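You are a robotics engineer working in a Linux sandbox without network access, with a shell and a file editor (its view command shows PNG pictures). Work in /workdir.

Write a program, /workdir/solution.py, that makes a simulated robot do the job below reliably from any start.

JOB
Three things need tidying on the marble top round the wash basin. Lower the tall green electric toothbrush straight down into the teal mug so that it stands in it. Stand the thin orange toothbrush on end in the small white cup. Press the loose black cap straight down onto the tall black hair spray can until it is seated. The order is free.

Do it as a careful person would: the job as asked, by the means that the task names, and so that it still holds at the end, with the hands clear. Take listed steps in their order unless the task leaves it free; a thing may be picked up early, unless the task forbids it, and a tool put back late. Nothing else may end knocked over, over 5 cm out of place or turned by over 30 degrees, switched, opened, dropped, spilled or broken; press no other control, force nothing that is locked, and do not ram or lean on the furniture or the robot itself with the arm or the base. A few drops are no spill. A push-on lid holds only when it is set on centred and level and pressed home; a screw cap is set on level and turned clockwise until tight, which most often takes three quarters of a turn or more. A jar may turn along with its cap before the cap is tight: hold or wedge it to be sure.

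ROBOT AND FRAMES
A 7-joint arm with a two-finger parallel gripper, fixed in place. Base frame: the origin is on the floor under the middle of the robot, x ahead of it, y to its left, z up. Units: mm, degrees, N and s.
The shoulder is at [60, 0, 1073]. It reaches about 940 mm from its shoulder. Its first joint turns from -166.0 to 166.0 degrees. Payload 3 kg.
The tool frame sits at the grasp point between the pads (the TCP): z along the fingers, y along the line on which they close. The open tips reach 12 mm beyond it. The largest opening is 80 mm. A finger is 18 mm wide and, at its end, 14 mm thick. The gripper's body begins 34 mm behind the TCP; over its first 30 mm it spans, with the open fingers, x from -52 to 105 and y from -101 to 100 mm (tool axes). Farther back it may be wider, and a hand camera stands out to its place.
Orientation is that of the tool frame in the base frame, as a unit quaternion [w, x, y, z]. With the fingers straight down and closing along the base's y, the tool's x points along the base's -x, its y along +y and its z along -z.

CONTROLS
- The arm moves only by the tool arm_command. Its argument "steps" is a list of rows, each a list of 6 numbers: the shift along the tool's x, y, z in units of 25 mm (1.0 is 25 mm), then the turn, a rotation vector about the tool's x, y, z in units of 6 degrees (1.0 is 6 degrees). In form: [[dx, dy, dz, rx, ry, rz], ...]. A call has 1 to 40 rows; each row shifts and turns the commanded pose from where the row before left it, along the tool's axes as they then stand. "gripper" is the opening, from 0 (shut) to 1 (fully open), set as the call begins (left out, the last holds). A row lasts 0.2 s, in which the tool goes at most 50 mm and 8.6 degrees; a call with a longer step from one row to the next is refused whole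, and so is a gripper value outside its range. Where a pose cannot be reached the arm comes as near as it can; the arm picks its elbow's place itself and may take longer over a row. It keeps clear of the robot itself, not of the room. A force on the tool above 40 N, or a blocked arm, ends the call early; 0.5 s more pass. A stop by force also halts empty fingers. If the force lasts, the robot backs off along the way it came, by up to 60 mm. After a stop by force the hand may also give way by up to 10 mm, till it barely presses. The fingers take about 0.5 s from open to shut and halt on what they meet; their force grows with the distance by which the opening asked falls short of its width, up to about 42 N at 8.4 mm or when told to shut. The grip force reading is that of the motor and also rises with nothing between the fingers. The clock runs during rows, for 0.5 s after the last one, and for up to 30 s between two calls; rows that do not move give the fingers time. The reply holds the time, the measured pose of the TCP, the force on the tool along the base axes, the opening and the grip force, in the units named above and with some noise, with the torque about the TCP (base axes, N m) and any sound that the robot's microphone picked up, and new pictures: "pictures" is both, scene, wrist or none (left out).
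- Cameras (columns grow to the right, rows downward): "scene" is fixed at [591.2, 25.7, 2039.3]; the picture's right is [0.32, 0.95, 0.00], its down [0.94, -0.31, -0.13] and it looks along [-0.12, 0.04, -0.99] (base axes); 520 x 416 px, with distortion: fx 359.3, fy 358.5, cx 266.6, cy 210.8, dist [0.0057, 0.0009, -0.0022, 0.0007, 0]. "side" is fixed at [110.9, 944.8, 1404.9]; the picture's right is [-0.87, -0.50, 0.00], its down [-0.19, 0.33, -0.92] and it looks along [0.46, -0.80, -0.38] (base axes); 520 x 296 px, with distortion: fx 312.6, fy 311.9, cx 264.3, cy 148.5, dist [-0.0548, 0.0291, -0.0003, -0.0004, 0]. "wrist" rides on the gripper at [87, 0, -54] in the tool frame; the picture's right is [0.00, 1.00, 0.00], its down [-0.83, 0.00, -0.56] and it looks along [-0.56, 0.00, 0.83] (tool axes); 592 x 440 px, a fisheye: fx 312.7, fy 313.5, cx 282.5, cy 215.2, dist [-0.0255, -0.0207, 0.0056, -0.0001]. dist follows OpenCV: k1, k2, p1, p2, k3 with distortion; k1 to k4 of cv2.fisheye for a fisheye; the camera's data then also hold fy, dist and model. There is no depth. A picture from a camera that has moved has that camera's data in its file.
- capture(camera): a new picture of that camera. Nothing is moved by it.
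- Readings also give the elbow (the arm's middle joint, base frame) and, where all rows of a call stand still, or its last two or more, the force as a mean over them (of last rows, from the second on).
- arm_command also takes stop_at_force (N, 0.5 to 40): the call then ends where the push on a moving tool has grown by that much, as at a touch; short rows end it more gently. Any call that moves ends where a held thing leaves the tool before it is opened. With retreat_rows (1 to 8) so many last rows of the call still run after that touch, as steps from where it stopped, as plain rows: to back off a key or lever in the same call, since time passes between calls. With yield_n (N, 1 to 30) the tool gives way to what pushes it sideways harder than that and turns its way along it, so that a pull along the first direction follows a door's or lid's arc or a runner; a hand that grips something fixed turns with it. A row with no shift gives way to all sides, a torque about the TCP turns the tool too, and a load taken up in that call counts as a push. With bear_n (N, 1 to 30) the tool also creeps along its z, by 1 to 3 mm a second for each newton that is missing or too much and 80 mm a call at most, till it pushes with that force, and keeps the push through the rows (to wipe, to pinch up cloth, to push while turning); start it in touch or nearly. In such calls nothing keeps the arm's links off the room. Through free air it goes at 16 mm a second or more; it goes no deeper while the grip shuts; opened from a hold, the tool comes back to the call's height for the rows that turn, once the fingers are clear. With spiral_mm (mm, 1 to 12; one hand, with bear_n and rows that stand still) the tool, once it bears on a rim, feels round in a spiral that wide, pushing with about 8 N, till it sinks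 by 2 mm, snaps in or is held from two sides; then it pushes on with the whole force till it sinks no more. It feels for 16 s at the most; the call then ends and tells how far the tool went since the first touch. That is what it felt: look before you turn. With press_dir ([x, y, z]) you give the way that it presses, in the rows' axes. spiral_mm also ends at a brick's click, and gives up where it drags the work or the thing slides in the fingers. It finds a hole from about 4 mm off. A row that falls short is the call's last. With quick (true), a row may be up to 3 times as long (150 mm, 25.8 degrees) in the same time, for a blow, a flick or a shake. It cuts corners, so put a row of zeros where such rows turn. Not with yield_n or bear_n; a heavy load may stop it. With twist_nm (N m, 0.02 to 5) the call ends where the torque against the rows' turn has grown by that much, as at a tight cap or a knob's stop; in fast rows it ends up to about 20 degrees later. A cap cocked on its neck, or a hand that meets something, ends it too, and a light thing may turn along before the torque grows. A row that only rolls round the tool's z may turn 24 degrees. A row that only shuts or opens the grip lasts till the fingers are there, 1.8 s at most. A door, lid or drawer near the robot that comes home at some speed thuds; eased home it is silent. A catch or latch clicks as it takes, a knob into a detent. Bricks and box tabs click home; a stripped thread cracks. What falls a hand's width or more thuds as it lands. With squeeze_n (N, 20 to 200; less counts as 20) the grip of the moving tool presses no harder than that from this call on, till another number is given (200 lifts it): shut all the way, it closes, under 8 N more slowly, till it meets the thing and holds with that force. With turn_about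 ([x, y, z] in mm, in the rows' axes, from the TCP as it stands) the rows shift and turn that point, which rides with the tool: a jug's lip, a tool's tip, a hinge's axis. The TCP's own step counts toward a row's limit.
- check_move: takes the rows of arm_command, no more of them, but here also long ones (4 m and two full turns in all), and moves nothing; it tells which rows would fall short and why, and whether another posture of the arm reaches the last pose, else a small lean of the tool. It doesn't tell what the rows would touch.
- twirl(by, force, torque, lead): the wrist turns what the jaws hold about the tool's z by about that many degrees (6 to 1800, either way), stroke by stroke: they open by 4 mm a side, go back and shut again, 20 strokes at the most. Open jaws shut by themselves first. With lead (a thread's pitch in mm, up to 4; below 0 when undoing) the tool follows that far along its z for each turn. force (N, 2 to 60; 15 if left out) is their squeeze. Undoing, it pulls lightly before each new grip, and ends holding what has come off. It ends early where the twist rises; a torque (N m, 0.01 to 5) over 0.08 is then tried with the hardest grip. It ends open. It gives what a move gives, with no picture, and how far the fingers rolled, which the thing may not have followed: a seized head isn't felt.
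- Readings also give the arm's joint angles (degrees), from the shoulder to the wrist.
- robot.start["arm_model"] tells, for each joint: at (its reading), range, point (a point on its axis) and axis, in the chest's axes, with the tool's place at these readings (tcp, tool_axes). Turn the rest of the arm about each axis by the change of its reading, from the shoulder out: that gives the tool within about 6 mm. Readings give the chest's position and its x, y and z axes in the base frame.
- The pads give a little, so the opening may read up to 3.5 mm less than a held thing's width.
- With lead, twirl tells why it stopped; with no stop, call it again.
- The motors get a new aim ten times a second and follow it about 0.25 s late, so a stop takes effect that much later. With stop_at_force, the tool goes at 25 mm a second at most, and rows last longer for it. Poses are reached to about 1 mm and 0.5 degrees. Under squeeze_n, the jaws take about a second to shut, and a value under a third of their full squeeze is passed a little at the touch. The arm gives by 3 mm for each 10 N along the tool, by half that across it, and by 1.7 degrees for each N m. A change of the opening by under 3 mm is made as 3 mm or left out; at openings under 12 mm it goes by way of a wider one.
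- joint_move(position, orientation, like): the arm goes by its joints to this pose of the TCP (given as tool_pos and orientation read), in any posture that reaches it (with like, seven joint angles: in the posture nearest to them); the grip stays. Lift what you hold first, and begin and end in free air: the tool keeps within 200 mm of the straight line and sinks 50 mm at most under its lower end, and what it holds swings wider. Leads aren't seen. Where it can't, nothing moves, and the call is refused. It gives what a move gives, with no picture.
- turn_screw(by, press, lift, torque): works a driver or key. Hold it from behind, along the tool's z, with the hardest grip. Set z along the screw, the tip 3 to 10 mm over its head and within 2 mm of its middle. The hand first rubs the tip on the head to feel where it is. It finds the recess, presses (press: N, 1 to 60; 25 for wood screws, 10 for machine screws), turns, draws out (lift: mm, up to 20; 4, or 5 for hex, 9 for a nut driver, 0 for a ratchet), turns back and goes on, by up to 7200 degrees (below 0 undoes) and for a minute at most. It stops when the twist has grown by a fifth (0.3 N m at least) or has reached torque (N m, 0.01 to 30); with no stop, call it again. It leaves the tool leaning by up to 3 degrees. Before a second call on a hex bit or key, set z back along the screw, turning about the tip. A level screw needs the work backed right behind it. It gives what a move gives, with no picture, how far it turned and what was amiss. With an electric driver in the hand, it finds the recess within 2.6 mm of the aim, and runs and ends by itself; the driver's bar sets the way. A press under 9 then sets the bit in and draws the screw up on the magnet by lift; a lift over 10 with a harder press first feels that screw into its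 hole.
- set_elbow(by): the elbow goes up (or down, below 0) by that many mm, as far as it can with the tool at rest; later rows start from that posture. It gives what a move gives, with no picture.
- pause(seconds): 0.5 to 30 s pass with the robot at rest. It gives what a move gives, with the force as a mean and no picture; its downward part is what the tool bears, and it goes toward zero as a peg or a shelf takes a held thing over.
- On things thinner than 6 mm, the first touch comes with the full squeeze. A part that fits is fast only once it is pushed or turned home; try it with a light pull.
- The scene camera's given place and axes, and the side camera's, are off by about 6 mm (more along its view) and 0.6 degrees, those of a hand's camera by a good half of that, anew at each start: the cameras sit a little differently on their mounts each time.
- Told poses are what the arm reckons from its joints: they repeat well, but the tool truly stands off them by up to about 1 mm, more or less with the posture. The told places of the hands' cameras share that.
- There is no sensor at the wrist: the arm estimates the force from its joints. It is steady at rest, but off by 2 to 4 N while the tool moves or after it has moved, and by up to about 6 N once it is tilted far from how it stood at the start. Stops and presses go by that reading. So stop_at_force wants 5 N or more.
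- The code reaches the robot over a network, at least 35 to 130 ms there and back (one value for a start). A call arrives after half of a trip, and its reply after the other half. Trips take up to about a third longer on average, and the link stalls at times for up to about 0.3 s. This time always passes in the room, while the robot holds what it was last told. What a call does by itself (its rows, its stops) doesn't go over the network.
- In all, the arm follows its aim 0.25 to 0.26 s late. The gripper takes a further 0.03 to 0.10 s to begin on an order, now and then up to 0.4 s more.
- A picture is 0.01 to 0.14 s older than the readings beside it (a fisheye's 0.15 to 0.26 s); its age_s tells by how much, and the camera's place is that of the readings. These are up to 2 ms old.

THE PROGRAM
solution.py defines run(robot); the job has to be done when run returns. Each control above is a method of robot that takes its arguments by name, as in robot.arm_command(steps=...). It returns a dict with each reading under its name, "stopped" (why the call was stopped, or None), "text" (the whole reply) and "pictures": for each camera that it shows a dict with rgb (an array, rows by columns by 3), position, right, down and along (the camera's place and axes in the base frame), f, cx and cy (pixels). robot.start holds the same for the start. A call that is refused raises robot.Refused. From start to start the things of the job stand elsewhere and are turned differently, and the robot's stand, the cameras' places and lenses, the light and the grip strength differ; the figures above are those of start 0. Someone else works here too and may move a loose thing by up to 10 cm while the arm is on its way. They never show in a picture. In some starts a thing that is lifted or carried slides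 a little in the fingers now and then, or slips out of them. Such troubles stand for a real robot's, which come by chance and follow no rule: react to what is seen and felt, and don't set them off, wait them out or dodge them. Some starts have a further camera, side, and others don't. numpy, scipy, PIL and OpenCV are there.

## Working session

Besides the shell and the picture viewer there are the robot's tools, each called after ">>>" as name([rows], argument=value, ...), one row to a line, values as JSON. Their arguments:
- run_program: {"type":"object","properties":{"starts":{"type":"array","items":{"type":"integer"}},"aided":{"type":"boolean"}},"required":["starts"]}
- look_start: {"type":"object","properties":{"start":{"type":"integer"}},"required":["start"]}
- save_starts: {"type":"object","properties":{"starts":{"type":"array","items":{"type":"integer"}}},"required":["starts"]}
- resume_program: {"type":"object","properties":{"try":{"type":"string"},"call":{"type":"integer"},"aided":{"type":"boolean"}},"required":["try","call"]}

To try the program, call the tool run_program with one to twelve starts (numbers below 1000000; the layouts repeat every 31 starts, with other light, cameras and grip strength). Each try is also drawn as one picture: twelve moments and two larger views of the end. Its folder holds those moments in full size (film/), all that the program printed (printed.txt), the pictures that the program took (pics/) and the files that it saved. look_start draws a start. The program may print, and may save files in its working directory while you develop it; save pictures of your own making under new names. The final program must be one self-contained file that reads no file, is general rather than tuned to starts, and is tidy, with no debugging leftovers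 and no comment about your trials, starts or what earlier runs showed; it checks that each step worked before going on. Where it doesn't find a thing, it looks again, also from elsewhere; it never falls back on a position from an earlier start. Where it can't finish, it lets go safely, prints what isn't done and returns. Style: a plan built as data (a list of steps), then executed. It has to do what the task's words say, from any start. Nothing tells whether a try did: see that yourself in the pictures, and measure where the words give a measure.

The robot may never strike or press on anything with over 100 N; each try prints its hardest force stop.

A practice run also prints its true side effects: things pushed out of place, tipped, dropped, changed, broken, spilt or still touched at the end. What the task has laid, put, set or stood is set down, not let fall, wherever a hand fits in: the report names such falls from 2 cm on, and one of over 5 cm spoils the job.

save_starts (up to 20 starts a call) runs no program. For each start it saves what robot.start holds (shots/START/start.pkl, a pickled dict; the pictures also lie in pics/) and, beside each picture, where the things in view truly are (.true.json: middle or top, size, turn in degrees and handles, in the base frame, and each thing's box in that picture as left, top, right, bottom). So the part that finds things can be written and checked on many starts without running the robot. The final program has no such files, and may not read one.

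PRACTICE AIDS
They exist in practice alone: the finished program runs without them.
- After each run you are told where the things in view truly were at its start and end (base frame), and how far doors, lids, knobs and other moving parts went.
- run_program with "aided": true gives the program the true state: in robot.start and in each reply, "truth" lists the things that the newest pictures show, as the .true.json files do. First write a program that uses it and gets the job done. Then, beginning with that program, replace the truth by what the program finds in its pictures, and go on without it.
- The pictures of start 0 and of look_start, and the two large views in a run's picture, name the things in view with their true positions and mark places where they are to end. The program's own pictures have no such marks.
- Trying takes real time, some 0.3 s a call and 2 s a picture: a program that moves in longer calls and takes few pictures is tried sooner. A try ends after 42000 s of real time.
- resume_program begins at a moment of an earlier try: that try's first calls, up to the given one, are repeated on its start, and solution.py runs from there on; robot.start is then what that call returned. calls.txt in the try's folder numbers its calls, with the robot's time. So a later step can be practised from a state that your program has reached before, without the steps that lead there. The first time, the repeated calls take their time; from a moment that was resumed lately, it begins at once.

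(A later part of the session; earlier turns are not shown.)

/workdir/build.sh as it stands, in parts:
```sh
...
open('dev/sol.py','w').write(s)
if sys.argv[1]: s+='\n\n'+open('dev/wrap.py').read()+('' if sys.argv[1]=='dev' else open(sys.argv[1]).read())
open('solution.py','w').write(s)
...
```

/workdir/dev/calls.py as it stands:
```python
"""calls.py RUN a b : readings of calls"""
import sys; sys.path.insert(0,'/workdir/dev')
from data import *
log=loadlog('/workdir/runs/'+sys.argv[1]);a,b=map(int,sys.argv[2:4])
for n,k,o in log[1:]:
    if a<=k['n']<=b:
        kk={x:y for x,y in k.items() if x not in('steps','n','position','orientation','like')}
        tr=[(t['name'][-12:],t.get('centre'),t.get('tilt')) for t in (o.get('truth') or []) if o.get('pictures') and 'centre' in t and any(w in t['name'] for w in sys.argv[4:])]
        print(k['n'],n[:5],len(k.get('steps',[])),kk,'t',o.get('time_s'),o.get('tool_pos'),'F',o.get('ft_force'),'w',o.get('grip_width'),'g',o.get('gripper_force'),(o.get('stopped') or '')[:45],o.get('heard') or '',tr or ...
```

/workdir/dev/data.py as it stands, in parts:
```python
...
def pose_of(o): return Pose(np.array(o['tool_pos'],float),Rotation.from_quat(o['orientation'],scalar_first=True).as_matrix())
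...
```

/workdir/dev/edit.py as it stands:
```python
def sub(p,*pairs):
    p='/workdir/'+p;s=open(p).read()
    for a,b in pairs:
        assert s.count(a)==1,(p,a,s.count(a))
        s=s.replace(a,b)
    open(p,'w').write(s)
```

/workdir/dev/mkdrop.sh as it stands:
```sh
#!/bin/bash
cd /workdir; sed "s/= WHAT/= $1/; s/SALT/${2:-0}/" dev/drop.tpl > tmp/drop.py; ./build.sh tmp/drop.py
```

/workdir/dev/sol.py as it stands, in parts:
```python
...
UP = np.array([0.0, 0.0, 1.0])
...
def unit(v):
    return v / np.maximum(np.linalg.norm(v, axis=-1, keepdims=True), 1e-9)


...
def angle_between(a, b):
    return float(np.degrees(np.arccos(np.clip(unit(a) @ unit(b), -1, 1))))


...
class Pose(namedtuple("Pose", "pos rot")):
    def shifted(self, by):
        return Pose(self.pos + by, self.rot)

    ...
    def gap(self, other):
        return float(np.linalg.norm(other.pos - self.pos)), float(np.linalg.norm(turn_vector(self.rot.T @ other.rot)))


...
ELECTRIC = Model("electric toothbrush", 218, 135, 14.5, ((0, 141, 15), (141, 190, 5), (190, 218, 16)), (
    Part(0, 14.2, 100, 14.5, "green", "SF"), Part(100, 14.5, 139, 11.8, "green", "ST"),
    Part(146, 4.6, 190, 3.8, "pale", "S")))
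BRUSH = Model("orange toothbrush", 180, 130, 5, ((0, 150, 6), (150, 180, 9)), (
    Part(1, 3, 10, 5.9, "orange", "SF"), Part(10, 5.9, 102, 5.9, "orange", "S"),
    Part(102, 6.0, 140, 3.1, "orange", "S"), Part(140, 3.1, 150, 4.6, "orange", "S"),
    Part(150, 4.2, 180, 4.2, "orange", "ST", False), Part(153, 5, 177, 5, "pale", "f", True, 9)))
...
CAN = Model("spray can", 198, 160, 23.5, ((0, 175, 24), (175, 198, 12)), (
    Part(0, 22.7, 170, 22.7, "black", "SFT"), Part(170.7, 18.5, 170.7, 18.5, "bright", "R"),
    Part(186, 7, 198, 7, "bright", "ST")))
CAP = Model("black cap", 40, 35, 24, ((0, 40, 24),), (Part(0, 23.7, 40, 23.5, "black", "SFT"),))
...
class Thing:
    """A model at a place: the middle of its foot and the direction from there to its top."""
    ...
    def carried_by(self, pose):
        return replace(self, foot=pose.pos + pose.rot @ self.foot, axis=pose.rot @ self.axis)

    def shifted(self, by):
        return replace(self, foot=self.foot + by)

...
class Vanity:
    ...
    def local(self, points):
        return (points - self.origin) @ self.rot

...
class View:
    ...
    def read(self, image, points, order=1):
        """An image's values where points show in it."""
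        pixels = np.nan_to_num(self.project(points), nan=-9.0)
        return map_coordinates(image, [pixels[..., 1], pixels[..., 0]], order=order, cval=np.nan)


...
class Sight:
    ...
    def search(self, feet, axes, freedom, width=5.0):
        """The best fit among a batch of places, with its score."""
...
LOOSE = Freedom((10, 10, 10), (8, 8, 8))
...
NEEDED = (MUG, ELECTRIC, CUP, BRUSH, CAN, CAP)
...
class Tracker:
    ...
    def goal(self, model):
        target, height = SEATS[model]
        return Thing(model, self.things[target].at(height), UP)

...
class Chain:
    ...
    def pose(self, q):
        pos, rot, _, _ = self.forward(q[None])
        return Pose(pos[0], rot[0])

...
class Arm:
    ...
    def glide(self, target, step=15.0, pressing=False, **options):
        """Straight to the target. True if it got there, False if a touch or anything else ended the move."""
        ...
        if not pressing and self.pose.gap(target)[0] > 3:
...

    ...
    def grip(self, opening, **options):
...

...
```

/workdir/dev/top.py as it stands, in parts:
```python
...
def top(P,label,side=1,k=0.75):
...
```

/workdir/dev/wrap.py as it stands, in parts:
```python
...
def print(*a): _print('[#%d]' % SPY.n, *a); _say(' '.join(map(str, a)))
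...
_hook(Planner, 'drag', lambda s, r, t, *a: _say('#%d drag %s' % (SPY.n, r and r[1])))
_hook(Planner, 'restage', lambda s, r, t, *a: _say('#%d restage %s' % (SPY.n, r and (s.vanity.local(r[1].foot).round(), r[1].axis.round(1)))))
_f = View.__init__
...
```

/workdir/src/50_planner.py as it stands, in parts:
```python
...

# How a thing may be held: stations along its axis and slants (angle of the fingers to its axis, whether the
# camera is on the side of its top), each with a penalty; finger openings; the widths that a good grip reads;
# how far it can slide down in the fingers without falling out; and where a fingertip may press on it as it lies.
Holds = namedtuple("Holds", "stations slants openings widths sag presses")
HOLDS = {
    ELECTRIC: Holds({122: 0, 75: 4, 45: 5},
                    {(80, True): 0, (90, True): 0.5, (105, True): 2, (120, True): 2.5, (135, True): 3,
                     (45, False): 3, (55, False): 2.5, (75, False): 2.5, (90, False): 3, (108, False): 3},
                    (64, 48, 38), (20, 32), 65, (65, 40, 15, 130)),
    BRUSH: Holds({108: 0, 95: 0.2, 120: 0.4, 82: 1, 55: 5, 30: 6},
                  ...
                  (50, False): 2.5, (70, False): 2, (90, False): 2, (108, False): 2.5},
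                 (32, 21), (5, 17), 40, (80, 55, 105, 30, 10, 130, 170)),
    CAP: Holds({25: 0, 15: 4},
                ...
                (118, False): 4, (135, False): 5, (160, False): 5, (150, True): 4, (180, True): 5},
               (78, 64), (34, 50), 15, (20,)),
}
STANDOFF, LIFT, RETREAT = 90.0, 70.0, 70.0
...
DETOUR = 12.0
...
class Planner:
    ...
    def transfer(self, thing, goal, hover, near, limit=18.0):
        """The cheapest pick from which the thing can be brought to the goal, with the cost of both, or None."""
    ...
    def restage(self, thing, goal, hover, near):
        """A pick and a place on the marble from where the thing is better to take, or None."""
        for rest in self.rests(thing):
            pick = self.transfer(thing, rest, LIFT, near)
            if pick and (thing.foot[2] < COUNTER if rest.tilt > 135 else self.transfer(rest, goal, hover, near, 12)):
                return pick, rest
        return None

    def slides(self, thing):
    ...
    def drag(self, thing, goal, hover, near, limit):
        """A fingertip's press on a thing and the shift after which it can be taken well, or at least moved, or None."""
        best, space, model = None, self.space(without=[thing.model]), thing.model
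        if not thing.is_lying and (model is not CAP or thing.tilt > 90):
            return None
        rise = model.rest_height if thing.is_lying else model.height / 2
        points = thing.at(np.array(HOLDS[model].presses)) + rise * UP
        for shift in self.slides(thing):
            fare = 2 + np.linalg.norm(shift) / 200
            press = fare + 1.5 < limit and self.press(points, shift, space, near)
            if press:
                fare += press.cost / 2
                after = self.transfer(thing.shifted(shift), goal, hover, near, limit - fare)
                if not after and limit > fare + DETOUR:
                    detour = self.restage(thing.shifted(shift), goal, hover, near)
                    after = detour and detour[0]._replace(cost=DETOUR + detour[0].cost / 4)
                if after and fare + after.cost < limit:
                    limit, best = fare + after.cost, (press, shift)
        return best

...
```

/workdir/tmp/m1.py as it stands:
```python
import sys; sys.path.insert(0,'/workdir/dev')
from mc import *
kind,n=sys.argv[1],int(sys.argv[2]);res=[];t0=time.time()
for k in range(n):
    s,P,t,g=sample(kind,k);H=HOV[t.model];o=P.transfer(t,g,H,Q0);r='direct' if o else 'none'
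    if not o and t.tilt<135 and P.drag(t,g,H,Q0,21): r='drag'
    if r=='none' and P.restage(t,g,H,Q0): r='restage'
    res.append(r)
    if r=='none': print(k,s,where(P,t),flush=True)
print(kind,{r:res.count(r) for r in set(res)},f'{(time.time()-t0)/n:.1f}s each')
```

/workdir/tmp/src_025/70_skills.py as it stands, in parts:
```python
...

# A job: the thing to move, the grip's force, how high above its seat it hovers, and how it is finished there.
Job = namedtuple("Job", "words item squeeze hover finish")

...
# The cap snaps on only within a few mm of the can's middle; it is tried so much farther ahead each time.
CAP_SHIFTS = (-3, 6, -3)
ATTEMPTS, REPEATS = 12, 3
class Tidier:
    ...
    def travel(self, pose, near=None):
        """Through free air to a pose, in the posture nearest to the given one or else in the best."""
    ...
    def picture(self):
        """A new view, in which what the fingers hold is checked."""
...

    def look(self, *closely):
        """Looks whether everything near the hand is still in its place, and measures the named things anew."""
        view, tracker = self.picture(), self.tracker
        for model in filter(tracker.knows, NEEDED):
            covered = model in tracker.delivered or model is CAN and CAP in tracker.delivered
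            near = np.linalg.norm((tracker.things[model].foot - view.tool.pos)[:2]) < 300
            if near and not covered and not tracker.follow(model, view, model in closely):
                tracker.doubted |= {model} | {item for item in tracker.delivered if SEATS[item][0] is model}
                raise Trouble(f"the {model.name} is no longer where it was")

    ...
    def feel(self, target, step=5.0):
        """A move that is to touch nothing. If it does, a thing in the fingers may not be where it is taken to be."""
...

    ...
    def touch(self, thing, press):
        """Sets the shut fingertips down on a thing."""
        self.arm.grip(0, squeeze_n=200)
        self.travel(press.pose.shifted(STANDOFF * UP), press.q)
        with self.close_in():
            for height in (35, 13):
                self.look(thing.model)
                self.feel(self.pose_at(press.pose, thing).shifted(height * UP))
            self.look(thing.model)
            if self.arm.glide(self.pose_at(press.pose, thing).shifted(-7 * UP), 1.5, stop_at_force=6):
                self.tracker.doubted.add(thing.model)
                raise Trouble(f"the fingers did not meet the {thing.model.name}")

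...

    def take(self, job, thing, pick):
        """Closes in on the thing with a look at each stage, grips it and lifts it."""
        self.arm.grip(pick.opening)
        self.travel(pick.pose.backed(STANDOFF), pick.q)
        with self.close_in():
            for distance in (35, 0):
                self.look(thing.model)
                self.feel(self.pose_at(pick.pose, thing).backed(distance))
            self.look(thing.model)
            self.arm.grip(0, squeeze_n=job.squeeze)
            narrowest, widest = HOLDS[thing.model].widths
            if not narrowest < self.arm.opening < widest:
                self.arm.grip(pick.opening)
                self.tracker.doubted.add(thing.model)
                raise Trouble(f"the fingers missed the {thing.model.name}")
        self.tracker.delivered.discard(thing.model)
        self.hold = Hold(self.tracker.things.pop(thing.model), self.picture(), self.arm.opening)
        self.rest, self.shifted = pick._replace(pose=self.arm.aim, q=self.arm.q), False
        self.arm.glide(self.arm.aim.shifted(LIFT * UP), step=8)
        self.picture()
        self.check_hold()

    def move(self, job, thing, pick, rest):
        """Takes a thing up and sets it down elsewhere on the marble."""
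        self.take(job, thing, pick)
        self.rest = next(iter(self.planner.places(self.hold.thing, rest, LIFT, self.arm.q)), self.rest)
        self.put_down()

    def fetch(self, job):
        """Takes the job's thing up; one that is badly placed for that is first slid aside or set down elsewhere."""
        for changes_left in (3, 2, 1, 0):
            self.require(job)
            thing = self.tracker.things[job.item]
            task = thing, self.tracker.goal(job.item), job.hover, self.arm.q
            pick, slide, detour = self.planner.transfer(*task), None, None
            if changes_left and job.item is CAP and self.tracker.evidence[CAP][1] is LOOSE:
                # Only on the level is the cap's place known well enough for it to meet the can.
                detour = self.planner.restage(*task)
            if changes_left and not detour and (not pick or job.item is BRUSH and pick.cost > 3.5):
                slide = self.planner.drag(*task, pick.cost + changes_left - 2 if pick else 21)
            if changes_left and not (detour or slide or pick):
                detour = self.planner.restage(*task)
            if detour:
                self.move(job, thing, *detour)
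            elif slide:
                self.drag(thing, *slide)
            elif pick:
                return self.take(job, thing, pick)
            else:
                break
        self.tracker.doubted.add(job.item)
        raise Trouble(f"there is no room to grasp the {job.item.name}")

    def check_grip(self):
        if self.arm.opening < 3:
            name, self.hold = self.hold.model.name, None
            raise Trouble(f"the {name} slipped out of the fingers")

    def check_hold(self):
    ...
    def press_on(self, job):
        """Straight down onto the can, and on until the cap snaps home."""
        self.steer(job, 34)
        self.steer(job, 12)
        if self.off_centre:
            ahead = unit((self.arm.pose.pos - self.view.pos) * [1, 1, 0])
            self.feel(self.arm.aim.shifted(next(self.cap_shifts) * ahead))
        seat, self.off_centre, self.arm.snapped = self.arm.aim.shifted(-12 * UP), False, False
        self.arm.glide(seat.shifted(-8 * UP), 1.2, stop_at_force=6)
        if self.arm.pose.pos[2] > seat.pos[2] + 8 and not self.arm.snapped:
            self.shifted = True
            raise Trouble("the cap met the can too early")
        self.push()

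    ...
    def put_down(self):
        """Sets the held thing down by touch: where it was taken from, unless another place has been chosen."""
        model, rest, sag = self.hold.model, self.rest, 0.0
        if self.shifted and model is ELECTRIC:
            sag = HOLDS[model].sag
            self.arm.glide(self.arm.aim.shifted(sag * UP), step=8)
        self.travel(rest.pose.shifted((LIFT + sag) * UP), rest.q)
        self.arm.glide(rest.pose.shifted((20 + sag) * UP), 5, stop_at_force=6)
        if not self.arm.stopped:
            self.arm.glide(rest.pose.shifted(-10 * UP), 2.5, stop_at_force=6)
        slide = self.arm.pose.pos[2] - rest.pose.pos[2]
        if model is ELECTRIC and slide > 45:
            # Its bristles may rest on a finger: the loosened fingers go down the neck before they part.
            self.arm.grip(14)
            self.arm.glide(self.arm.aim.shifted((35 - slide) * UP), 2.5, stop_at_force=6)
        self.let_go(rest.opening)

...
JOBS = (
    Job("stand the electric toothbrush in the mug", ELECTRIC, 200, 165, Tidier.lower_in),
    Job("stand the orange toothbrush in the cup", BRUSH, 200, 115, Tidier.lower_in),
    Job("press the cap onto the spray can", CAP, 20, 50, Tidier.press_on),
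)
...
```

```bash
cd /workdir && export OMP_NUM_THREADS=1 OPENBLAS_NUM_THREADS=1 && python3 - <<'E'
import sys; sys.path.insert(0,'dev')
from edit import sub
sub('src/50_planner.py',('''                if not after and limit > fare + DETOUR:
                    detour = self.restage(thing.shifted(shift), goal, hover, near)
                    after = detour and detour[0]._replace(cost=DETOUR + detour[0].cost / 4)
''','''                if not after and fare + DETOUR < limit:
                    after, _ = self.restage(thing.shifted(shift), goal, hover, near)
'''),('''        """A pick and a place on the marble from where the thing is better to take, or None."""''','''        """A pick, if there is one, and the place on the marble from where the thing is then better to take."""'''),
('''                return pick, rest
        return None
''','''                return pick._replace(cost=DETOUR + pick.cost / 4), rest
        return None, None
'''),
('''# How a thing may be held: stations along its axis and slants (angle of the fingers to its axis, whether the
# camera is on the side of its top), each with a penalty; finger openings; the widths that a good grip reads;
# how far it can slide down in the fingers without falling out; and where a fingertip may press on it as it lies.
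Holds = namedtuple("Holds", "stations slants openings widths sag presses")''','''# How a thing may be held: stations along its axis and slants (angle of the fingers to its axis, whether the
# camera is on the side of its top), each with a penalty; finger openings; the squeeze for it upright and lying;
# the widths that a good grip reads; how far it can slide down in the fingers without falling out; and where a
# fingertip may press on it as it lies.
Holds = namedtuple("Holds", "stations slants openings squeezes widths sag presses")'''),
("(64, 48, 38), (20, 32)","(64, 48, 38), (22, 200), (20, 32)"),("(32, 21), (5, 17)","(32, 21), (200, 200), (5, 17)"),("(78, 64), (34, 50)","(78, 64), (20, 20), (34, 50)"))
s=open('src/70_skills.py').read()
a=s.index("            pick, slide, detour = self.planner.transfer"); b=s.index("            elif pick:\n")
s=s[:a]+'''            pick, slide, detour = self.planner.transfer(*task), None, None
            # Only on the level is the cap's place known well enough for it to meet the can.
            unsure = job.item is CAP and self.tracker.evidence[CAP][1] is LOOSE
            if changes_left and (unsure or not pick):
                detour, rest = self.planner.restage(*task)
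            if changes_left and not (unsure and detour) and (not pick or job.item is BRUSH and pick.cost > 3.5):
                limit = pick.cost + changes_left - 2 if pick else detour.cost if detour else 24
                slide = self.planner.drag(*task, limit)
            if slide:
                self.drag(thing, *slide)
            elif detour:
                self.move(job, thing, detour, rest)
'''+s[b:]
a=s.index("        model, rest, sag = self.hold.model"); b=s.index("        if not self.arm.stopped:\n            self.arm.glide(rest.pose.shifted(-10")
s=s[:a]+'''        model, rest = self.hold.model, self.rest
        above = rest.pose.shifted(LIFT * UP)
        if max(self.arm.aim.gap(above)) > 4:
            sag = HOLDS[model].sag if self.shifted and model is ELECTRIC else 0.0
            self.arm.glide(self.arm.aim.shifted(sag * UP), step=8)
            self.travel(above.shifted(sag * UP), rest.q)
            self.check_grip()
            self.arm.glide(above, 5, stop_at_force=6)
'''+s[b:]
open('src/70_skills.py','w').write(s)
sub('src/70_skills.py',('''            name, self.hold = self.hold.model.name, None
''','''            name, self.hold = self.hold.model.name, None
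            self.tracker.doubted |= set(self.near_the_hand())
'''),('''        view, tracker = self.picture(), self.tracker
        for model in filter(tracker.knows, NEEDED):
            covered = model in tracker.delivered or model is CAN and CAP in tracker.delivered
            near = np.linalg.norm((tracker.things[model].foot - view.tool.pos)[:2]) < 300
            if near and not covered and''','''        view, tracker = self.picture(), self.tracker
        for model in self.near_the_hand():
            covered = model in tracker.delivered or model is CAN and CAP in tracker.delivered
            if not covered and'''),
('''    def look(self, *closely):''','''    def near_the_hand(self):
        return [model for model in filter(self.tracker.knows, NEEDED)
                if np.linalg.norm((self.tracker.things[model].foot - self.arm.pose.pos)[:2]) < 300]

    def look(self, *closely):'''),
("self.arm.grip(0, squeeze_n=job.squeeze)","self.arm.grip(0, squeeze_n=HOLDS[thing.model].squeezes[thing.is_lying])"),
("# A job: the thing to move, the grip's force, how high","# A job: the thing to move, how high"),('"words item squeeze hover finish"','"words item hover finish"'),
("ELECTRIC, 200, 165","ELECTRIC, 165"),("BRUSH, 200, 115","BRUSH, 115"),("CAP, 20, 50","CAP, 50"),
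("def take(self, job, thing, pick)","def take(self, thing, pick)"),("def move(self, job, thing, pick, rest)","def move(self, thing, pick, rest)"),
("        self.take(job, thing, pick)\n","        self.take(thing, pick)\n"),("return self.take(job, thing, pick)","return self.take(thing, pick)"),("self.move(job, thing, detour, rest)","self.move(thing, detour, rest)"))
sub('dev/wrap.py',("r and (s.vanity.local(r[1].foot)","r[0] and (s.vanity.local(r[1].foot)"))
sub('dev/drop.tpl',("squeeze_n=job.squeeze","squeeze_n=20"))
sub('tmp/m1.py',("P.restage(t,g,H,Q0):","P.restage(t,g,H,Q0)[0]:"),("Q0,21","Q0,24"))
E
./build.sh dev; sed -n '/def fetch/,/def check_hold/p;/def put_down/,/# ---- whole/p' src/70_skills.py; python3 dev/tr.py 025 | cut -c1-170 | grep -v "^   NOT\|tilt=0 b=.*truetilt=9[0-2]$" | head -90
```

```text
    def fetch(self, job):
        """Takes the job's thing up; one that is badly placed for that is first slid aside or set down elsewhere."""
        for changes_left in (3, 2, 1, 0):
            self.require(job)
            thing = self.tracker.things[job.item]
            task = thing, self.tracker.goal(job.item), job.hover, self.arm.q
            pick, slide, detour = self.planner.transfer(*task), None, None
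            # Only on the level is the cap's place known well enough for it to meet the can.
            unsure = job.item is CAP and self.tracker.evidence[CAP][1] is LOOSE
            if changes_left and (unsure or not pick):
                detour, rest = self.planner.restage(*task)
            if changes_left and not (unsure and detour) and (not pick or job.item is BRUSH and pick.cost > 3.5):
                limit = pick.cost + changes_left - 2 if pick else detour.cost if detour else 24
                slide = self.planner.drag(*task, limit)
            if slide:
                self.drag(thing, *slide)
            elif detour:
                self.move(thing, detour, rest)
            elif pick:
                return self.take(thing, pick)
            else:
                break
        self.tracker.doubted.add(job.item)
        raise Trouble(f"there is no room to grasp the {job.item.name}")

    def check_grip(self):
        if self.arm.opening < 3:
            name, self.hold = self.hold.model.name, None
            self.tracker.doubted |= set(self.near_the_hand())
            raise Trouble(f"the {name} slipped out of the fingers")

    def check_hold(self):
    def put_down(self):
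        """Sets the held thing down by touch: where it was taken from, unless another place has been chosen."""
        model, rest = self.hold.model, self.rest
        above = rest.pose.shifted(LIFT * UP)
        if max(self.arm.aim.gap(above)) > 4:
            sag = HOLDS[model].sag if self.shifted and model is ELECTRIC else 0.0
            self.arm.glide(self.arm.aim.shifted(sag * UP), step=8)
            self.travel(above.shifted(sag * UP), rest.q)
            self.check_grip()
            self.arm.glide(above, 5, stop_at_force=6)
        if not self.arm.stopped:
            self.arm.glide(rest.pose.shifted(-10 * UP), 2.5, stop_at_force=6)
        slide = self.arm.pose.pos[2] - rest.pose.pos[2]
        if model is ELECTRIC and slide > 45:
            # Its bristles may rest on a finger: the loosened fingers go down the neck before they part.
            self.arm.grip(14)
            self.arm.glide(self.arm.aim.shifted((35 - slide) * UP), 2.5, stop_at_force=6)
        self.let_go(rest.opening)

    # ---- whole jobs
== 025_start31
   #107 held s=25.2 slant=22.0 w=40.8 lost=0.04/17841 cap c=[ 699.3 -233.5 1124.9] tilt=0 b=-157 ERR=[ 0.3 -0.5 3.9] truetilt=2
   #109 held s=25.2 slant=22.0 w=40.8 lost=0.02/17841 cap c=[ 723.4 -242.2 1120.2] tilt=0 b=48 ERR=[ 0.4 -0.2 3.2] truetilt=2
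   #111 held s=25.2 slant=22.0 w=44.3 lost=0.03/17841 cap c=[ 724.7 -242.2 1103.7] tilt=0 b=31 ERR=[ 0.7 -0.2 3.7] truetilt=2
== 025_start32
   #33 follow True mug c=[683.8 531.5 927.5] tilt=0 b=0 ERR=[3.8 0.5 0. ] truetilt=None ERR=[ 3.8 0.5 -0.5] truetilt=0 [0.91 0.61]
   #35 follow True mug c=[683.8 531.5 927.5] tilt=0 b=0 ERR=[3.8 0.5 0. ] truetilt=None ERR=[ 3.8 0.5 -0.5] truetilt=0 [0. 0.]
   #37 follow True mug c=[683.8 531.5 927.5] tilt=0 b=0 ERR=[3.8 0.5 0. ] truetilt=None ERR=[ 3.8 0.5 -0.5] truetilt=0 [0. 0.]
   #93 follow True cup c=[583.6 536.3 915. ] tilt=0 b=0 ERR=[3.6 0.3 0. ] truetilt=None ERR=[3.6 0.3 0. ] truetilt=0 [0.67 0.92]
   #95 follow True cup c=[583.6 536.3 915. ] tilt=0 b=0 ERR=[3.6 0.3 0. ] truetilt=None ERR=[3.6 0.3 0. ] truetilt=0 [0. 0.]
   #97 follow True cup c=[583.6 536.3 915. ] tilt=0 b=0 ERR=[3.6 0.3 0. ] truetilt=None ERR=[3.6 0.3 0. ] truetilt=0 [0. 0.]
   #132 follow True can c=[ 673.6 -155.9 979. ] tilt=0 b=0 ERR=[ 2.6 -1.9 0. ] truetilt=0 [0.38 0.87]
   #160 follow True toothbrush c=[554. 540. 963.2] tilt=30 b=-179 ERR=[5. 4. 1.2] truetilt=120 [1. 0.52]
   #162 follow True toothbrush c=[553.3 541.5 963.2] tilt=30 b=-178 ERR=[4.3 5.5 1.2] truetilt=120 [0.99 0.51]
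   #164 follow True toothbrush c=[553.3 541.5 963.2] tilt=30 b=-178 ERR=[4.3 5.5 1.2] truetilt=120 [0.85 0.35]
   #168 held s=107.6 slant=69.9 w=10.1 lost=0.07/3946 toothbrush c=[ 552.6 541.7 1033.1] tilt=30 b=-178 ERR=[2.6 7.7 0.1] truetilt=118
== 025_start33
== 025_start34
   #32 joint_move stop=the held thing left the tool; the commanded pose is now the measured one heard=thud F=[-0.3, -1.7, 3.8] at [522.8, 514.5, 1168.7] 
   stand the electric toothbrush in the mug: the arm was stopped on its way (the held thing left the tool; the commanded pose is now the measured one)
   #33 arm_command stop=None heard=click, thud F=[-0.5, 0.1, -1.3] at [523.4, 516.7, 1162.2] w=0.0
   stand the electric toothbrush in the mug: the electric toothbrush slipped out of the fingers
   #49 follow False cup c=[580.1 589.2 915. ] tilt=0 b=0 [0.02 0.84]
   stand the electric toothbrush in the mug: the white cup is no longer where it was
   #147 follow True mug c=[680.3 584. 927.5] tilt=0 b=0 ERR=[-4.7 1. 0. ] truetilt=None ERR=[-4.7 1. -0.5] truetilt=0 [0.09 0.43]
   #149 follow True mug c=[680.3 584. 927.5] tilt=0 b=0 ERR=[-4.7 1. 0. ] truetilt=None ERR=[-4.7 1. -0.5] truetilt=0 [0. 0.]
   #151 follow True mug c=[680.3 584. 927.5] tilt=0 b=0 ERR=[-4.7 1. 0. ] truetilt=None ERR=[-4.7 1. -0.5] truetilt=0 [0. 0.]
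   stand the orange toothbrush in the cup: the white cup is nowhere to be seen
   stand the orange toothbrush in the cup: the white cup is nowhere to be seen
== 025_start36
== 025_start37
   #30 held s=122.7 slant=80.0 w=7.8 lost=0.07/3692 toothbrush c=[ 487.7 549.6 1058.7] tilt=0 b=109 ERR=[ 0.7 -1.4 28.7] truetilt=0
   stand the electric toothbrush in the mug: the electric toothbrush has shifted in the fingers
   #31 held s=122.7 slant=80.0 w=7.8 lost=0.08/3692 toothbrush c=[ 487.7 549.5 1058.7] tilt=0 b=15 ERR=[-0.3 -1.5 28.7] truetilt=0
   #103 arm_command stop=stopped in row 4: the held thing left the tool; the commanded pose is now the measured one heard=thud F=[1.7, 0.3, -2.1] at [493
   stand the orange toothbrush in the cup: something is in the hand's way
   stand the orange toothbrush in the cup: the orange toothbrush slipped out of the fingers
   #122 follow True toothbrush c=[467.9 618.6 885. ] tilt=90 b=92 ERR=[-5.1 -0.4 -1. ] truetilt=90 [0.89 1. ]
   #124 follow True toothbrush c=[467.6 618.3 885. ] tilt=90 b=92 ERR=[-5.4 -0.7 -1. ] truetilt=90 [0.85 0.91]
   #126 follow True toothbrush c=[467.1 618. 885. ] tilt=90 b=92 ERR=[-5.9 -1. -1. ] truetilt=90 [0.86 0.83]
== 025_start38
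   #31 held s=122.0 slant=80.2 w=7.7 lost=0.06/4168 toothbrush c=[ 783.5 -127.3 1059. ] tilt=0 b=-102 ERR=[-1.5 2.7 34. ] truetilt=0
   stand the electric toothbrush in the mug: the electric toothbrush has shifted in the fingers
   #32 held s=122.0 slant=80.2 w=7.3 lost=0.05/4168 toothbrush c=[ 783.5 -127.3 1059. ] tilt=0 b=-90 ERR=[-1.5 2.7 34. ] truetilt=0
   #33 arm_command stop=stopped in row 10: the held thing left the tool; the commanded pose is now the measured one heard=None F=[0.1, 0.6, -1.3] at [782
   stand the electric toothbrush in the mug: there is no room to grasp the electric toothbrush
   stand the electric toothbrush in the mug: there is no room to grasp the electric toothbrush
   stand the electric toothbrush in the mug: there is no room to grasp the electric toothbrush
   stand the orange toothbrush in the cup: there is no room to grasp the orange toothbrush
   stand the orange toothbrush in the cup: there is no room to grasp the orange toothbrush
   stand the orange toothbrush in the cup: there is no room to grasp the orange toothbrush
   stand the electric toothbrush in the mug: there is no room to grasp the electric toothbrush
   stand the electric toothbrush in the mug: there is no room to grasp the electric toothbrush
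   stand the electric toothbrush in the mug: there is no room to grasp the electric toothbrush
   stand the orange toothbrush in the cup: there is no room to grasp the orange toothbrush
   stand the orange toothbrush in the cup: there is no room to grasp the orange toothbrush
   stand the orange toothbrush in the cup: there is no room to grasp the orange toothbrush
== 025_start39
   #32 joint_move stop=the held thing left the tool; the commanded pose is now the measured one heard=thud F=[-2.2, 0.4, -6.1] at [562.5, 568.5, 1204.0] 
   stand the electric toothbrush in the mug: the arm was stopped on its way (the held thing left the tool; the commanded pose is now the measured one)
   stand the electric toothbrush in the mug: the electric toothbrush slipped out of the fingers
   #60 follow True mug c=[732.6 522.5 927.5] tilt=0 b=0 ERR=[2.6 0.5 0. ] truetilt=None ERR=[ 2.6 0.5 -0.5] truetilt=0 [0.8 0.43]
   #62 follow True mug c=[732.6 522.5 927.5] tilt=0 b=0 ERR=[2.6 0.5 0. ] truetilt=None ERR=[ 2.6 0.5 -0.5] truetilt=0 [0.2 0.07]
   #64 follow True mug c=[732.6 522.5 927.5] tilt=0 b=0 ERR=[2.6 0.5 0. ] truetilt=None ERR=[ 2.6 0.5 -0.5] truetilt=0 [0. 0.]
   #300 held s=24.6 slant=22.2 w=44.5 lost=0.00/19265 cap c=[ 671.6 -124. 1140.4] tilt=0 b=-53 ERR=[4.6 1. 0.4] truetilt=0
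   #302 held s=24.6 slant=22.2 w=44.5 lost=0.00/19265 cap c=[ 647.3 -128.6 1125.3] tilt=0 b=-70 ERR=[4.3 0.4 0.3] truetilt=0
   #304 held s=24.6 slant=22.2 w=44.5 lost=0.00/19265 cap c=[ 671.2 -122.9 1119.5] tilt=0 b=86 ERR=[4.2 0.1 0.5] truetilt=1
   #306 held s=24.6 slant=22.2 w=44.5 lost=0.00/19265 cap c=[ 671.6 -122.9 1103.5] tilt=0 b=86 ERR=[4.6 1.1 0.5] truetilt=1
== 025_start40
== 025_start42
   #30 held s=122.3 slant=80.0 w=24.3 lost=0.17/4035 toothbrush c=[ 449.1 639.4 1059.2] tilt=0 b=-150 ERR=[ 1.1 1.4 16.2] truetilt=1
   stand the electric toothbrush in the mug: the electric toothbrush has shifted in the fingers
   #31 held s=122.3 slant=80.0 w=24.3 lost=0.17/4035 toothbrush c=[ 449.1 639.4 1059.2] tilt=0 b=-150 ERR=[ 1.1 1.4 16.2] truetilt=1
   #127 held s=109.6 slant=79.9 w=11.8 lost=0.11/3396 toothbrush c=[669.1 478.3 954.8] tilt=90 b=162 ERR=[-0.9 0.3 2.8] truetilt=4
   #132 held s=109.6 slant=79.9 w=11.8 lost=0.15/3396 toothbrush c=[ 550.4 531.4 1094.3] tilt=0 b=-92 ERR=[-3.6 -0.6 4.3] truetilt=94
   #134 held s=109.6 slant=79.9 w=11.8 lost=0.23/3396 toothbrush c=[ 581.8 642.5 1088.6] tilt=0 b=-92 ERR=[-3.2 -1.5 5.6] truetilt=94
   #136 held s=109.6 slant=79.9 w=11.8 lost=0.24/3396 toothbrush c=[ 582.2 642.8 1049.8] tilt=0 b=-92 ERR=[-3.8 -1.2 4.8] truetilt=94
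   #202 follow True toothbrush c=[553.5 636.3 966.6] tilt=31 b=-171 ERR=[4.5 0.3 4.6] truetilt=121 [0.97 0.52]
   #204 follow True toothbrush c=[553.2 639.6 964.2] tilt=31 b=-170 ERR=[4.2 3.6 2.2] truetilt=121 [0.96 0.54]
   #206 follow True toothbrush c=[553.2 639.6 964.2] tilt=31 b=-170 ERR=[4.2 3.6 2.2] truetilt=121 [0.93 0.35]
   #210 held s=107.9 slant=70.0 w=9.9 lost=0.00/4535 toothbrush c=[ 552.9 639.7 1034. ] tilt=30 b=-170 ERR=[2.9 4.7 2. ] truetilt=120
== 025_start43
== 025_start44
```

```bash
cd /workdir && export OMP_NUM_THREADS=1 OPENBLAS_NUM_THREADS=1
grep -nE "cap|can|snap" runs/025_start39/trace.txt | cut -d: -f2- | cut -c1-150 | sed 's/truetilt=//' | head -75
```

```text
#18  search all score 0.55 can c=[ 673.  -123.9  979. ] tilt=0 b=0 ERR=[ 2.  -0.9  0. ] 0
#18  search all score 0.95 cap c=[ 631.4 -203.6  900. ] tilt=0 b=0
#18  search all score 0.55 can c=[ 673.  -123.9  979. ] tilt=0 b=0 ERR=[ 2.  -0.9  0. ] 0
#18  search all score 0.95 cap c=[ 631.5 -203.6  900. ] tilt=0 b=0
#150 transfer black cap cost 2.7 w78
#157 follow True cap c=[ 631.1 -204.   900. ] tilt=0 b=0 ERR=[ 1.1 -1.   0. ] 0 [0.96 1.  ]
#159 follow True cap c=[ 631.1 -204.   900. ] tilt=0 b=0 ERR=[ 1.1 -1.   0. ] 0 [0.85 1.  ]
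#161 follow True cap c=[ 631.1 -204.   900. ] tilt=0 b=0 ERR=[ 1.1 -1.   0. ] 0 [0.81 1.  ]
#165 held s=24.2 slant=0.1 w=40.6 lost=0.00/18637 cap c=[ 631.4 -203.9  970.7] tilt=0 b=-18 ERR=[ 0.4 -0.9  0.7] 0
#168 held s=24.2 slant=0.1 w=39.7 lost=0.00/18637 cap c=[ 686.  -102.4 1125.1] tilt=0 b=113 ERR=[-0.   0.6  0.1] 1
#168 follow True can c=[ 672.2 -123.7  979. ] tilt=0 b=0 ERR=[ 1.2 -0.7  0. ] 0 [0.47 0.78]
#170 held s=24.2 slant=0.1 w=39.7 lost=0.00/18637 cap c=[ 672.4 -124.9 1120.3] tilt=0 b=-137 ERR=[0.4 0.1 0.3] 0
#170 follow True can c=[ 671.7 -124.2  979. ] tilt=0 b=0 ERR=[ 0.7 -1.2  0. ] 0 [0.42 0.66]
#172 held s=24.2 slant=0.1 w=44.3 lost=0.00/18637 cap c=[ 672.  -125.6 1104. ] tilt=0 b=-87 ERR=[-0.   0.4 -0. ] 0
#172 follow True can c=[ 671.8 -124.2  979. ] tilt=0 b=0 ERR=[ 0.8 -1.2  0. ] 0 [0.35 0.57]
#195 seated black cap 1.11 cap c=[ 671.8 -124.2 1070. ] tilt=0 b=0 ERR=[0.8 1.8 1. ] 0
#222 seated black cap 1.08 cap c=[ 671.8 -124.2 1070. ] tilt=0 b=0 ERR=[0.8 1.8 1. ] 0
#222 transfer black cap cost 0.6 w78
#233 held s=24.8 slant=22.1 w=44.6 lost=0.00/19216 cap c=[ 671.5 -124.4 1139.2] tilt=0 b=-78 ERR=[ 1.5 -0.4  0.2] 0
#235 held s=24.8 slant=22.1 w=44.6 lost=0.00/19216 cap c=[ 648.  -128.7 1125.3] tilt=0 b=-3 ERR=[1.  0.3 0.3] 0
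#235 follow True can c=[ 671.9 -123.8  979. ] tilt=0 b=0 ERR=[ 0.9 -0.8  0. ] 0 [0.36 0.9 ]
#237 held s=24.8 slant=22.1 w=44.6 lost=0.00/19216 cap c=[ 671.4 -124.  1119.5] tilt=0 b=-149 ERR=[ 1.4 -0.   0.5] 0
#237 follow True can c=[ 671.8 -123.6  979. ] tilt=0 b=0 ERR=[ 0.8 -0.6  0. ] 0 [0.34 0.9 ]
#239 held s=24.8 slant=22.1 w=44.5 lost=0.00/19216 cap c=[ 671.7 -123.4 1103.5] tilt=0 b=-149 ERR=[ 0.7 -0.4  0.5] 0
#239 follow True can c=[ 671.6 -123.6  979. ] tilt=0 b=0 ERR=[ 0.6 -0.6  0. ] 0 [0.32 0.78]
#262 seated black cap 1.20 cap c=[ 671.6 -123.6 1070. ] tilt=0 b=0 ERR=[5.6 1.4 1. ] 0
#289 seated black cap 1.14 cap c=[ 671.6 -123.6 1070. ] tilt=0 b=0 ERR=[4.6 1.4 1. ] 0
#289 transfer black cap cost 0.6 w78
#300 held s=24.6 slant=22.2 w=44.5 lost=0.00/19265 cap c=[ 671.6 -124.  1140.4] tilt=0 b=-53 ERR=[4.6 1.  0.4] 0
#302 held s=24.6 slant=22.2 w=44.5 lost=0.00/19265 cap c=[ 647.3 -128.6 1125.3] tilt=0 b=-70 ERR=[4.3 0.4 0.3] 0
#302 follow True can c=[ 671.4 -123.7  979. ] tilt=0 b=0 ERR=[0.4 0.3 0. ] 0 [0.35 0.9 ]
#304 held s=24.6 slant=22.2 w=44.5 lost=0.00/19265 cap c=[ 671.2 -122.9 1119.5] tilt=0 b=86 ERR=[4.2 0.1 0.5] 1
#304 follow True can c=[ 671.6 -123.8  979. ] tilt=0 b=0 ERR=[0.6 0.2 0. ] 0 [0.34 0.9 ]
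#306 held s=24.6 slant=22.2 w=44.5 lost=0.00/19265 cap c=[ 671.6 -122.9 1103.5] tilt=0 b=86 ERR=[4.6 1.1 0.5] 1
#306 follow True can c=[ 671.6 -123.9  979. ] tilt=0 b=0 ERR=[0.6 0.1 0. ] 0 [0.33 0.78]
#314 arm_command stop=None heard=snap F=[-1.6, -0.2, 15.5] at [677.4, -122.0, 1074.8] w=44.4
#325 seated black cap 1.16 cap c=[ 671.6 -123.9 1070. ] tilt=0 b=0 ERR=[-0.4 -0.9  0. ] 0
done: press the cap onto the spray can
```

```bash
cd /workdir && export OMP_NUM_THREADS=1 OPENBLAS_NUM_THREADS=1 && python3 dev/calls.py 025_start39 170 186 | cut -c1-170; cat > dev/caps.py <<'E'
"""each cap attempt: servo error, estimate errors, outcome"""
import sys,glob,re; sys.path.insert(0,'/workdir/dev')
from data import *
import pickle
rows=[]
for d in sorted(sum((glob.glob(f'/workdir/runs/{p}*_start*') for p in sys.argv[1:]),[])):
    try: log=pickle.load(open(d+'/log.pkl','rb'));S=pickle.load(open(d+'/state.pkl','rb'))
    except Exception: continue
    R={k.get('n'):(k,o) for _,k,o in log};L=open(d+'/trace.txt').read()
    for i,s in enumerate(S):
        if not(s[2] and s[2][0]=='black cap') or 'spray can' not in s[1]: continue
        if i+1<len(S) and S[i+1][2]: continue
        n=s[0];hold=Thing(CAP,*s[2][1:]);m=re.search(r'#%d follow True can c=\[(.*?)\].*?ERR=\[(.*?)\]'%n,L);h=re.search(r'#%d held.*?ERR=\[(.*?)\]'%n,L)
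        if not m or not h: continue
        can=np.array(m[1].split(),float);ec=np.array(m[2].split(),float);eh=np.array(h[1].split(),float)
        k=next(k for k in range(n+1,n+8) if R[k][0].get('stop_at_force')==6);o=R[k-1][1];p=pose_of(o)
        servo=(hold.carried_by(p).foot-can)[:2];true=servo-eh[:2]+ec[:2];a=unit(p.rot[:2,0]*-1);b=np.array([-a[1],a[0]]);F=np.array([a,b])
        snap=next((j-k for j in range(k,k+45) if j in R and 'snap' in str(R[j][1].get('heard'))),None)
        print(d.split('/')[-1],n,'tilt%.0f'%angle_between(-p.rot[:,2],UP),'servo',F@servo,'canerr',F@ec[:2],'holderr',F@eh[:2],'true',F@true,'%.1f'%np.linalg.norm(true),'snap',snap);rows.append([*F@servo,*F@ec[:2],*F@eh[:2],*F@true])
rows=np.array(rows);print(len(rows),'mean',rows.mean(0),'sd',rows.std(0))
E
python3 dev/caps.py 017 021 025
```

```text
170 arm_c 2 {'pictures': 'wrist'} t 333.3 [672.6, -124.5, 1124.5] F [0.9, 0.6, 0.3] w 39.7 g 18.8   
171 arm_c 5 {'stop_at_force': 8} t 335.5 [672.2, -125.2, 1108.2] F [0.0, -0.2, 1.3] w 44.2 g 23.6   
172 arm_c 2 {'pictures': 'wrist'} t 336.5 [672.2, -125.2, 1108.2] F [0.0, -0.4, 1.3] w 44.3 g 21.7   
173 arm_c 6 {'stop_at_force': 8} t 338.4 [671.9, -125.0, 1086.5] F [0.3, -0.9, 1.7] w 44.3 g 20.5   
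174 arm_c 18 {'stop_at_force': 6} t 341.7 [672.0, -124.9, 1075.5] F [-0.1, -0.4, 2.4] w 44.3 g 20.8 stopped in row 13: the force on the tool chan  
175 arm_c 4 {} t 343.1 [672.1, -125.3, 1074.1] F [-0.3, -0.4, 2.9] w 44.3 g 21.5   
176 arm_c 4 {} t 344.6 [672.1, -125.3, 1074.1] F [-0.7, -0.4, 7.4] w 44.3 g 20.6   
177 arm_c 4 {} t 345.9 [672.1, -125.3, 1074.1] F [0.3, -0.8, 10.2] w 44.3 g 20.8   
178 arm_c 4 {} t 347.4 [672.1, -125.3, 1074.1] F [-0.4, -0.2, 13.7] w 44.3 g 20.8   
179 arm_c 4 {} t 348.8 [672.2, -125.3, 1074.1] F [-0.6, 0.0, 16.2] w 44.3 g 21.4   
180 arm_c 4 {} t 350.2 [672.3, -125.3, 1074.0] F [0.1, -1.0, 20.0] w 44.3 g 21.0   
181 arm_c 4 {} t 351.6 [672.3, -125.3, 1073.9] F [-0.8, -0.9, 23.3] w 44.3 g 21.0   
182 arm_c 4 {} t 353.0 [672.3, -125.3, 1073.8] F [-2.0, -0.6, 26.6] w 44.3 g 21.1   
183 arm_c 4 {} t 354.4 [672.2, -124.8, 1062.1] F [1.1, -1.4, 11.2] w 44.3 g 20.6   
184 arm_c 2 {} t 355.4 [672.2, -124.8, 1062.1] F [0.4, -1.0, 4.1] w 44.3 g 21.0   
185 arm_c 5 {'gripper': 0.975} t 357.3 [672.2, -125.0, 1061.1] F [-0.1, -1.1, 0.8] w 78.2 g 0.0   
186 arm_c 10 {} t 359.9 [671.6, -125.0, 1131.3] F [0.1, -0.4, -1.4] w 78.2 g 0.1   
017_start15 166 tilt28 servo [ 0.15 -0.13] canerr [1.  0.4] holderr [2.3  0.21] true [-1.15  0.07] 1.2 snap 6
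017_start18 119 tilt12 servo [ 0.03 -0.01] canerr [0.85 0.35] holderr [1.11 0.6 ] true [-0.23 -0.26] 0.3 snap 6
017_start19 249 tilt28 servo [ -89.52 -159.03] canerr [0.8  0.58] holderr [1.84 1.59] true [ -90.57 -160.04] 183.9 snap NoneTraceback (most recent call last):
  File "/workdir/dev/caps.py", line 16, in <module>
    k=next(k for k in range(n+1,n+8) if R[k][0].get('stop_at_force')==6);o=R[k-1][1];p=pose_of(o)
StopIteration
```

```bash
cd /workdir && export OMP_NUM_THREADS=1 OPENBLAS_NUM_THREADS=1 && python3 - <<'E'
import sys; sys.path.insert(0,'dev')
from edit import sub
sub('dev/caps.py',("k=next(k for k in range(n+1,n+8) if R[k][0].get('stop_at_force')==6);o=","k=next((k for k in range(n+1,n+5) if R[k][0].get('stop_at_force')==6),0)\n        if not k or R[k-1][1]['tool_pos'][2]<1050: continue\n        o="))
E
python3 dev/caps.py 017 021 025
```

```text
017_start15 166 tilt28 servo [ 0.15 -0.13] canerr [1.  0.4] holderr [2.3  0.21] true [-1.15  0.07] 1.2 snap 6
017_start18 119 tilt12 servo [ 0.03 -0.01] canerr [0.85 0.35] holderr [1.11 0.6 ] true [-0.23 -0.26] 0.3 snap 6
017_start20 143 tilt28 servo [-0.38  0.14] canerr [-0.3  0.5] holderr [-0.2  0.6] true [-0.48  0.04] 0.5 snap 5
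017_start21 136 tilt22 servo [-0.36  1.46] canerr [-0.32 -0.31] holderr [0.65 0.62] true [-1.33  0.53] 1.4 snap 6
017_start22 194 tilt22 servo [-0.62 -0.18] canerr [-0.05  0.22] holderr [-0.44 -0.1 ] true [-0.23  0.14] 0.3 snap 5
017_start23 300 tilt22 servo [-0.02 -0.15] canerr [-0.3 -0.4] holderr [-0.   0.2] true [-0.32 -0.75] 0.8 snap 7
017_start8 144 tilt40 servo [ 0.03 -0.  ] canerr [-1.52  2.24] holderr [-1.35  0.14] true [-0.14  2.09] 2.1 snap 4
021_start24 121 tilt22 servo [ 0.98 -0.13] canerr [ 0.49 -1.03] holderr [ 0.43 -0.13] true [ 1.04 -1.04] 1.5 snap 6
021_start25 190 tilt22 servo [-0.52 -0.17] canerr [ 0.08 -0.53] holderr [0.22 0.01] true [-0.66 -0.72] 1.0 snap 6
021_start26 139 tilt22 servo [ 0.67 -0.42] canerr [-1.1 -0.7] holderr [-1.8   0.11] true [ 1.36 -1.23] 1.8 snap 5
021_start27 151 tilt28 servo [-0.37  0.31] canerr [-1.69 -0.15] holderr [ 0.14 -0.77] true [-2.19  0.93] 2.4 snap 4
021_start28 143 tilt1 servo [-0.58  0.37] canerr [-1.07 -0.28] holderr [-0.62  0.52] true [-1.04 -0.44] 1.1 snap 5
021_start29 150 tilt22 servo [0.01 0.85] canerr [-0.5 -1.2] holderr [-0.5 -0.8] true [0.01 0.45] 0.5 snap 6
021_start30 147 tilt22 servo [-0.02  0.14] canerr [ 0.56 -0.31] holderr [ 0.66 -0.29] true [-0.12  0.13] 0.2 snap 4
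025_start31 111 tilt22 servo [ 0.6  -0.09] canerr [ 1.28 -0.6 ] holderr [0.73 0.05] true [ 1.15 -0.74] 1.4 snap 4
025_start32 136 tilt22 servo [-0.55  0.22] canerr [ 0.72 -0.8 ] holderr [ 1.27 -1.13] true [-1.1   0.55] 1.2 snap 5
025_start33 115 tilt22 servo [-0.46  0.75] canerr [-0.75  0.89] holderr [0.47 1.34] true [-1.69  0.31] 1.7 snap 6
025_start34 233 tilt22 servo [-1.2  -0.93] canerr [ 1.29 -1.53] holderr [ 0.83 -1.13] true [-0.73 -1.33] 1.5 snap 6
025_start36 136 tilt22 servo [-0.12  0.73] canerr [ 0.45 -0.78] holderr [ 0.57 -0.59] true [-0.25  0.54] 0.6 snap 5
025_start37 212 tilt28 servo [-0.67 -0.19] canerr [-0.2 -0.3] holderr [ 0.4 -0.4] true [-1.27 -0.09] 1.3 snap 4
025_start38 151 tilt23 servo [-0.46  0.1 ] canerr [-1.    0.47] holderr [-0.97 -0.61] true [-0.5   1.17] 1.3 snap 4
025_start39 172 tilt0 servo [-1.05 -0.45] canerr [-0.64 -1.29] holderr [0.35 0.2 ] true [-2.03 -1.94] 2.8 snap None
025_start39 239 tilt22 servo [-3.   -0.33] canerr [ 0.49 -0.7 ] holderr [ 0.62 -0.52] true [-3.13 -0.51] 3.2 snap None
025_start39 306 tilt22 servo [5.53 0.52] canerr [ 0.61 -0.01] holderr [4.72 0.27] true [1.42 0.24] 1.4 snap 5
025_start40 148 tilt22 servo [ 0.41 -0.05] canerr [-0.58 -0.8 ] holderr [ 0.04 -0.67] true [-0.2  -0.17] 0.3 snap 6
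025_start42 181 tilt28 servo [ 0.09 -0.57] canerr [ 0.91 -0.79] holderr [ 1.21 -1.09] true [-0.21 -0.27] 0.3 snap 4
025_start43 141 tilt22 servo [-0.85 -0.09] canerr [0.84 0.14] holderr [2.28 0.86] true [-2.28 -0.8 ] 2.4 snap 5
025_start44 145 tilt22 servo [0.32 0.64] canerr [-0.64 -0.42] holderr [ 0.81 -0.57] true [-1.13  0.79] 1.4 snap 5
28 mean [-0.09  0.08 -0.04 -0.27  0.5  -0.11 -0.62 -0.08] sd [1.3  0.49 0.83 0.75 1.21 0.62 1.07 0.83]
```

```bash
cd /workdir && export OMP_NUM_THREADS=1 OPENBLAS_NUM_THREADS=1 && python3 - <<'E'
import sys; sys.path.insert(0,'dev')
from edit import sub
sub('src/70_skills.py',('''        if self.off_centre:
            ahead = unit((self.arm.pose.pos - self.view.pos) * [1, 1, 0])
            self.feel(self.arm.aim.shifted(next(self.cap_shifts) * ahead))
''','''        trim = (self.tracker.goal(CAP).foot - self.hold.thing.carried_by(self.arm.pose).foot) * [1, 1, 0]
        if self.off_centre:
            trim += next(self.cap_shifts) * unit((self.arm.pose.pos - self.view.pos) * [1, 1, 0])
        self.feel(self.arm.aim.shifted(trim))
'''),("CAP_SHIFTS = (-3, 6, -3)","CAP_SHIFTS = (3, -6, 3)"))
E
dev/mkdrop.sh ELECTRIC 0
```

```text
(no output)
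```

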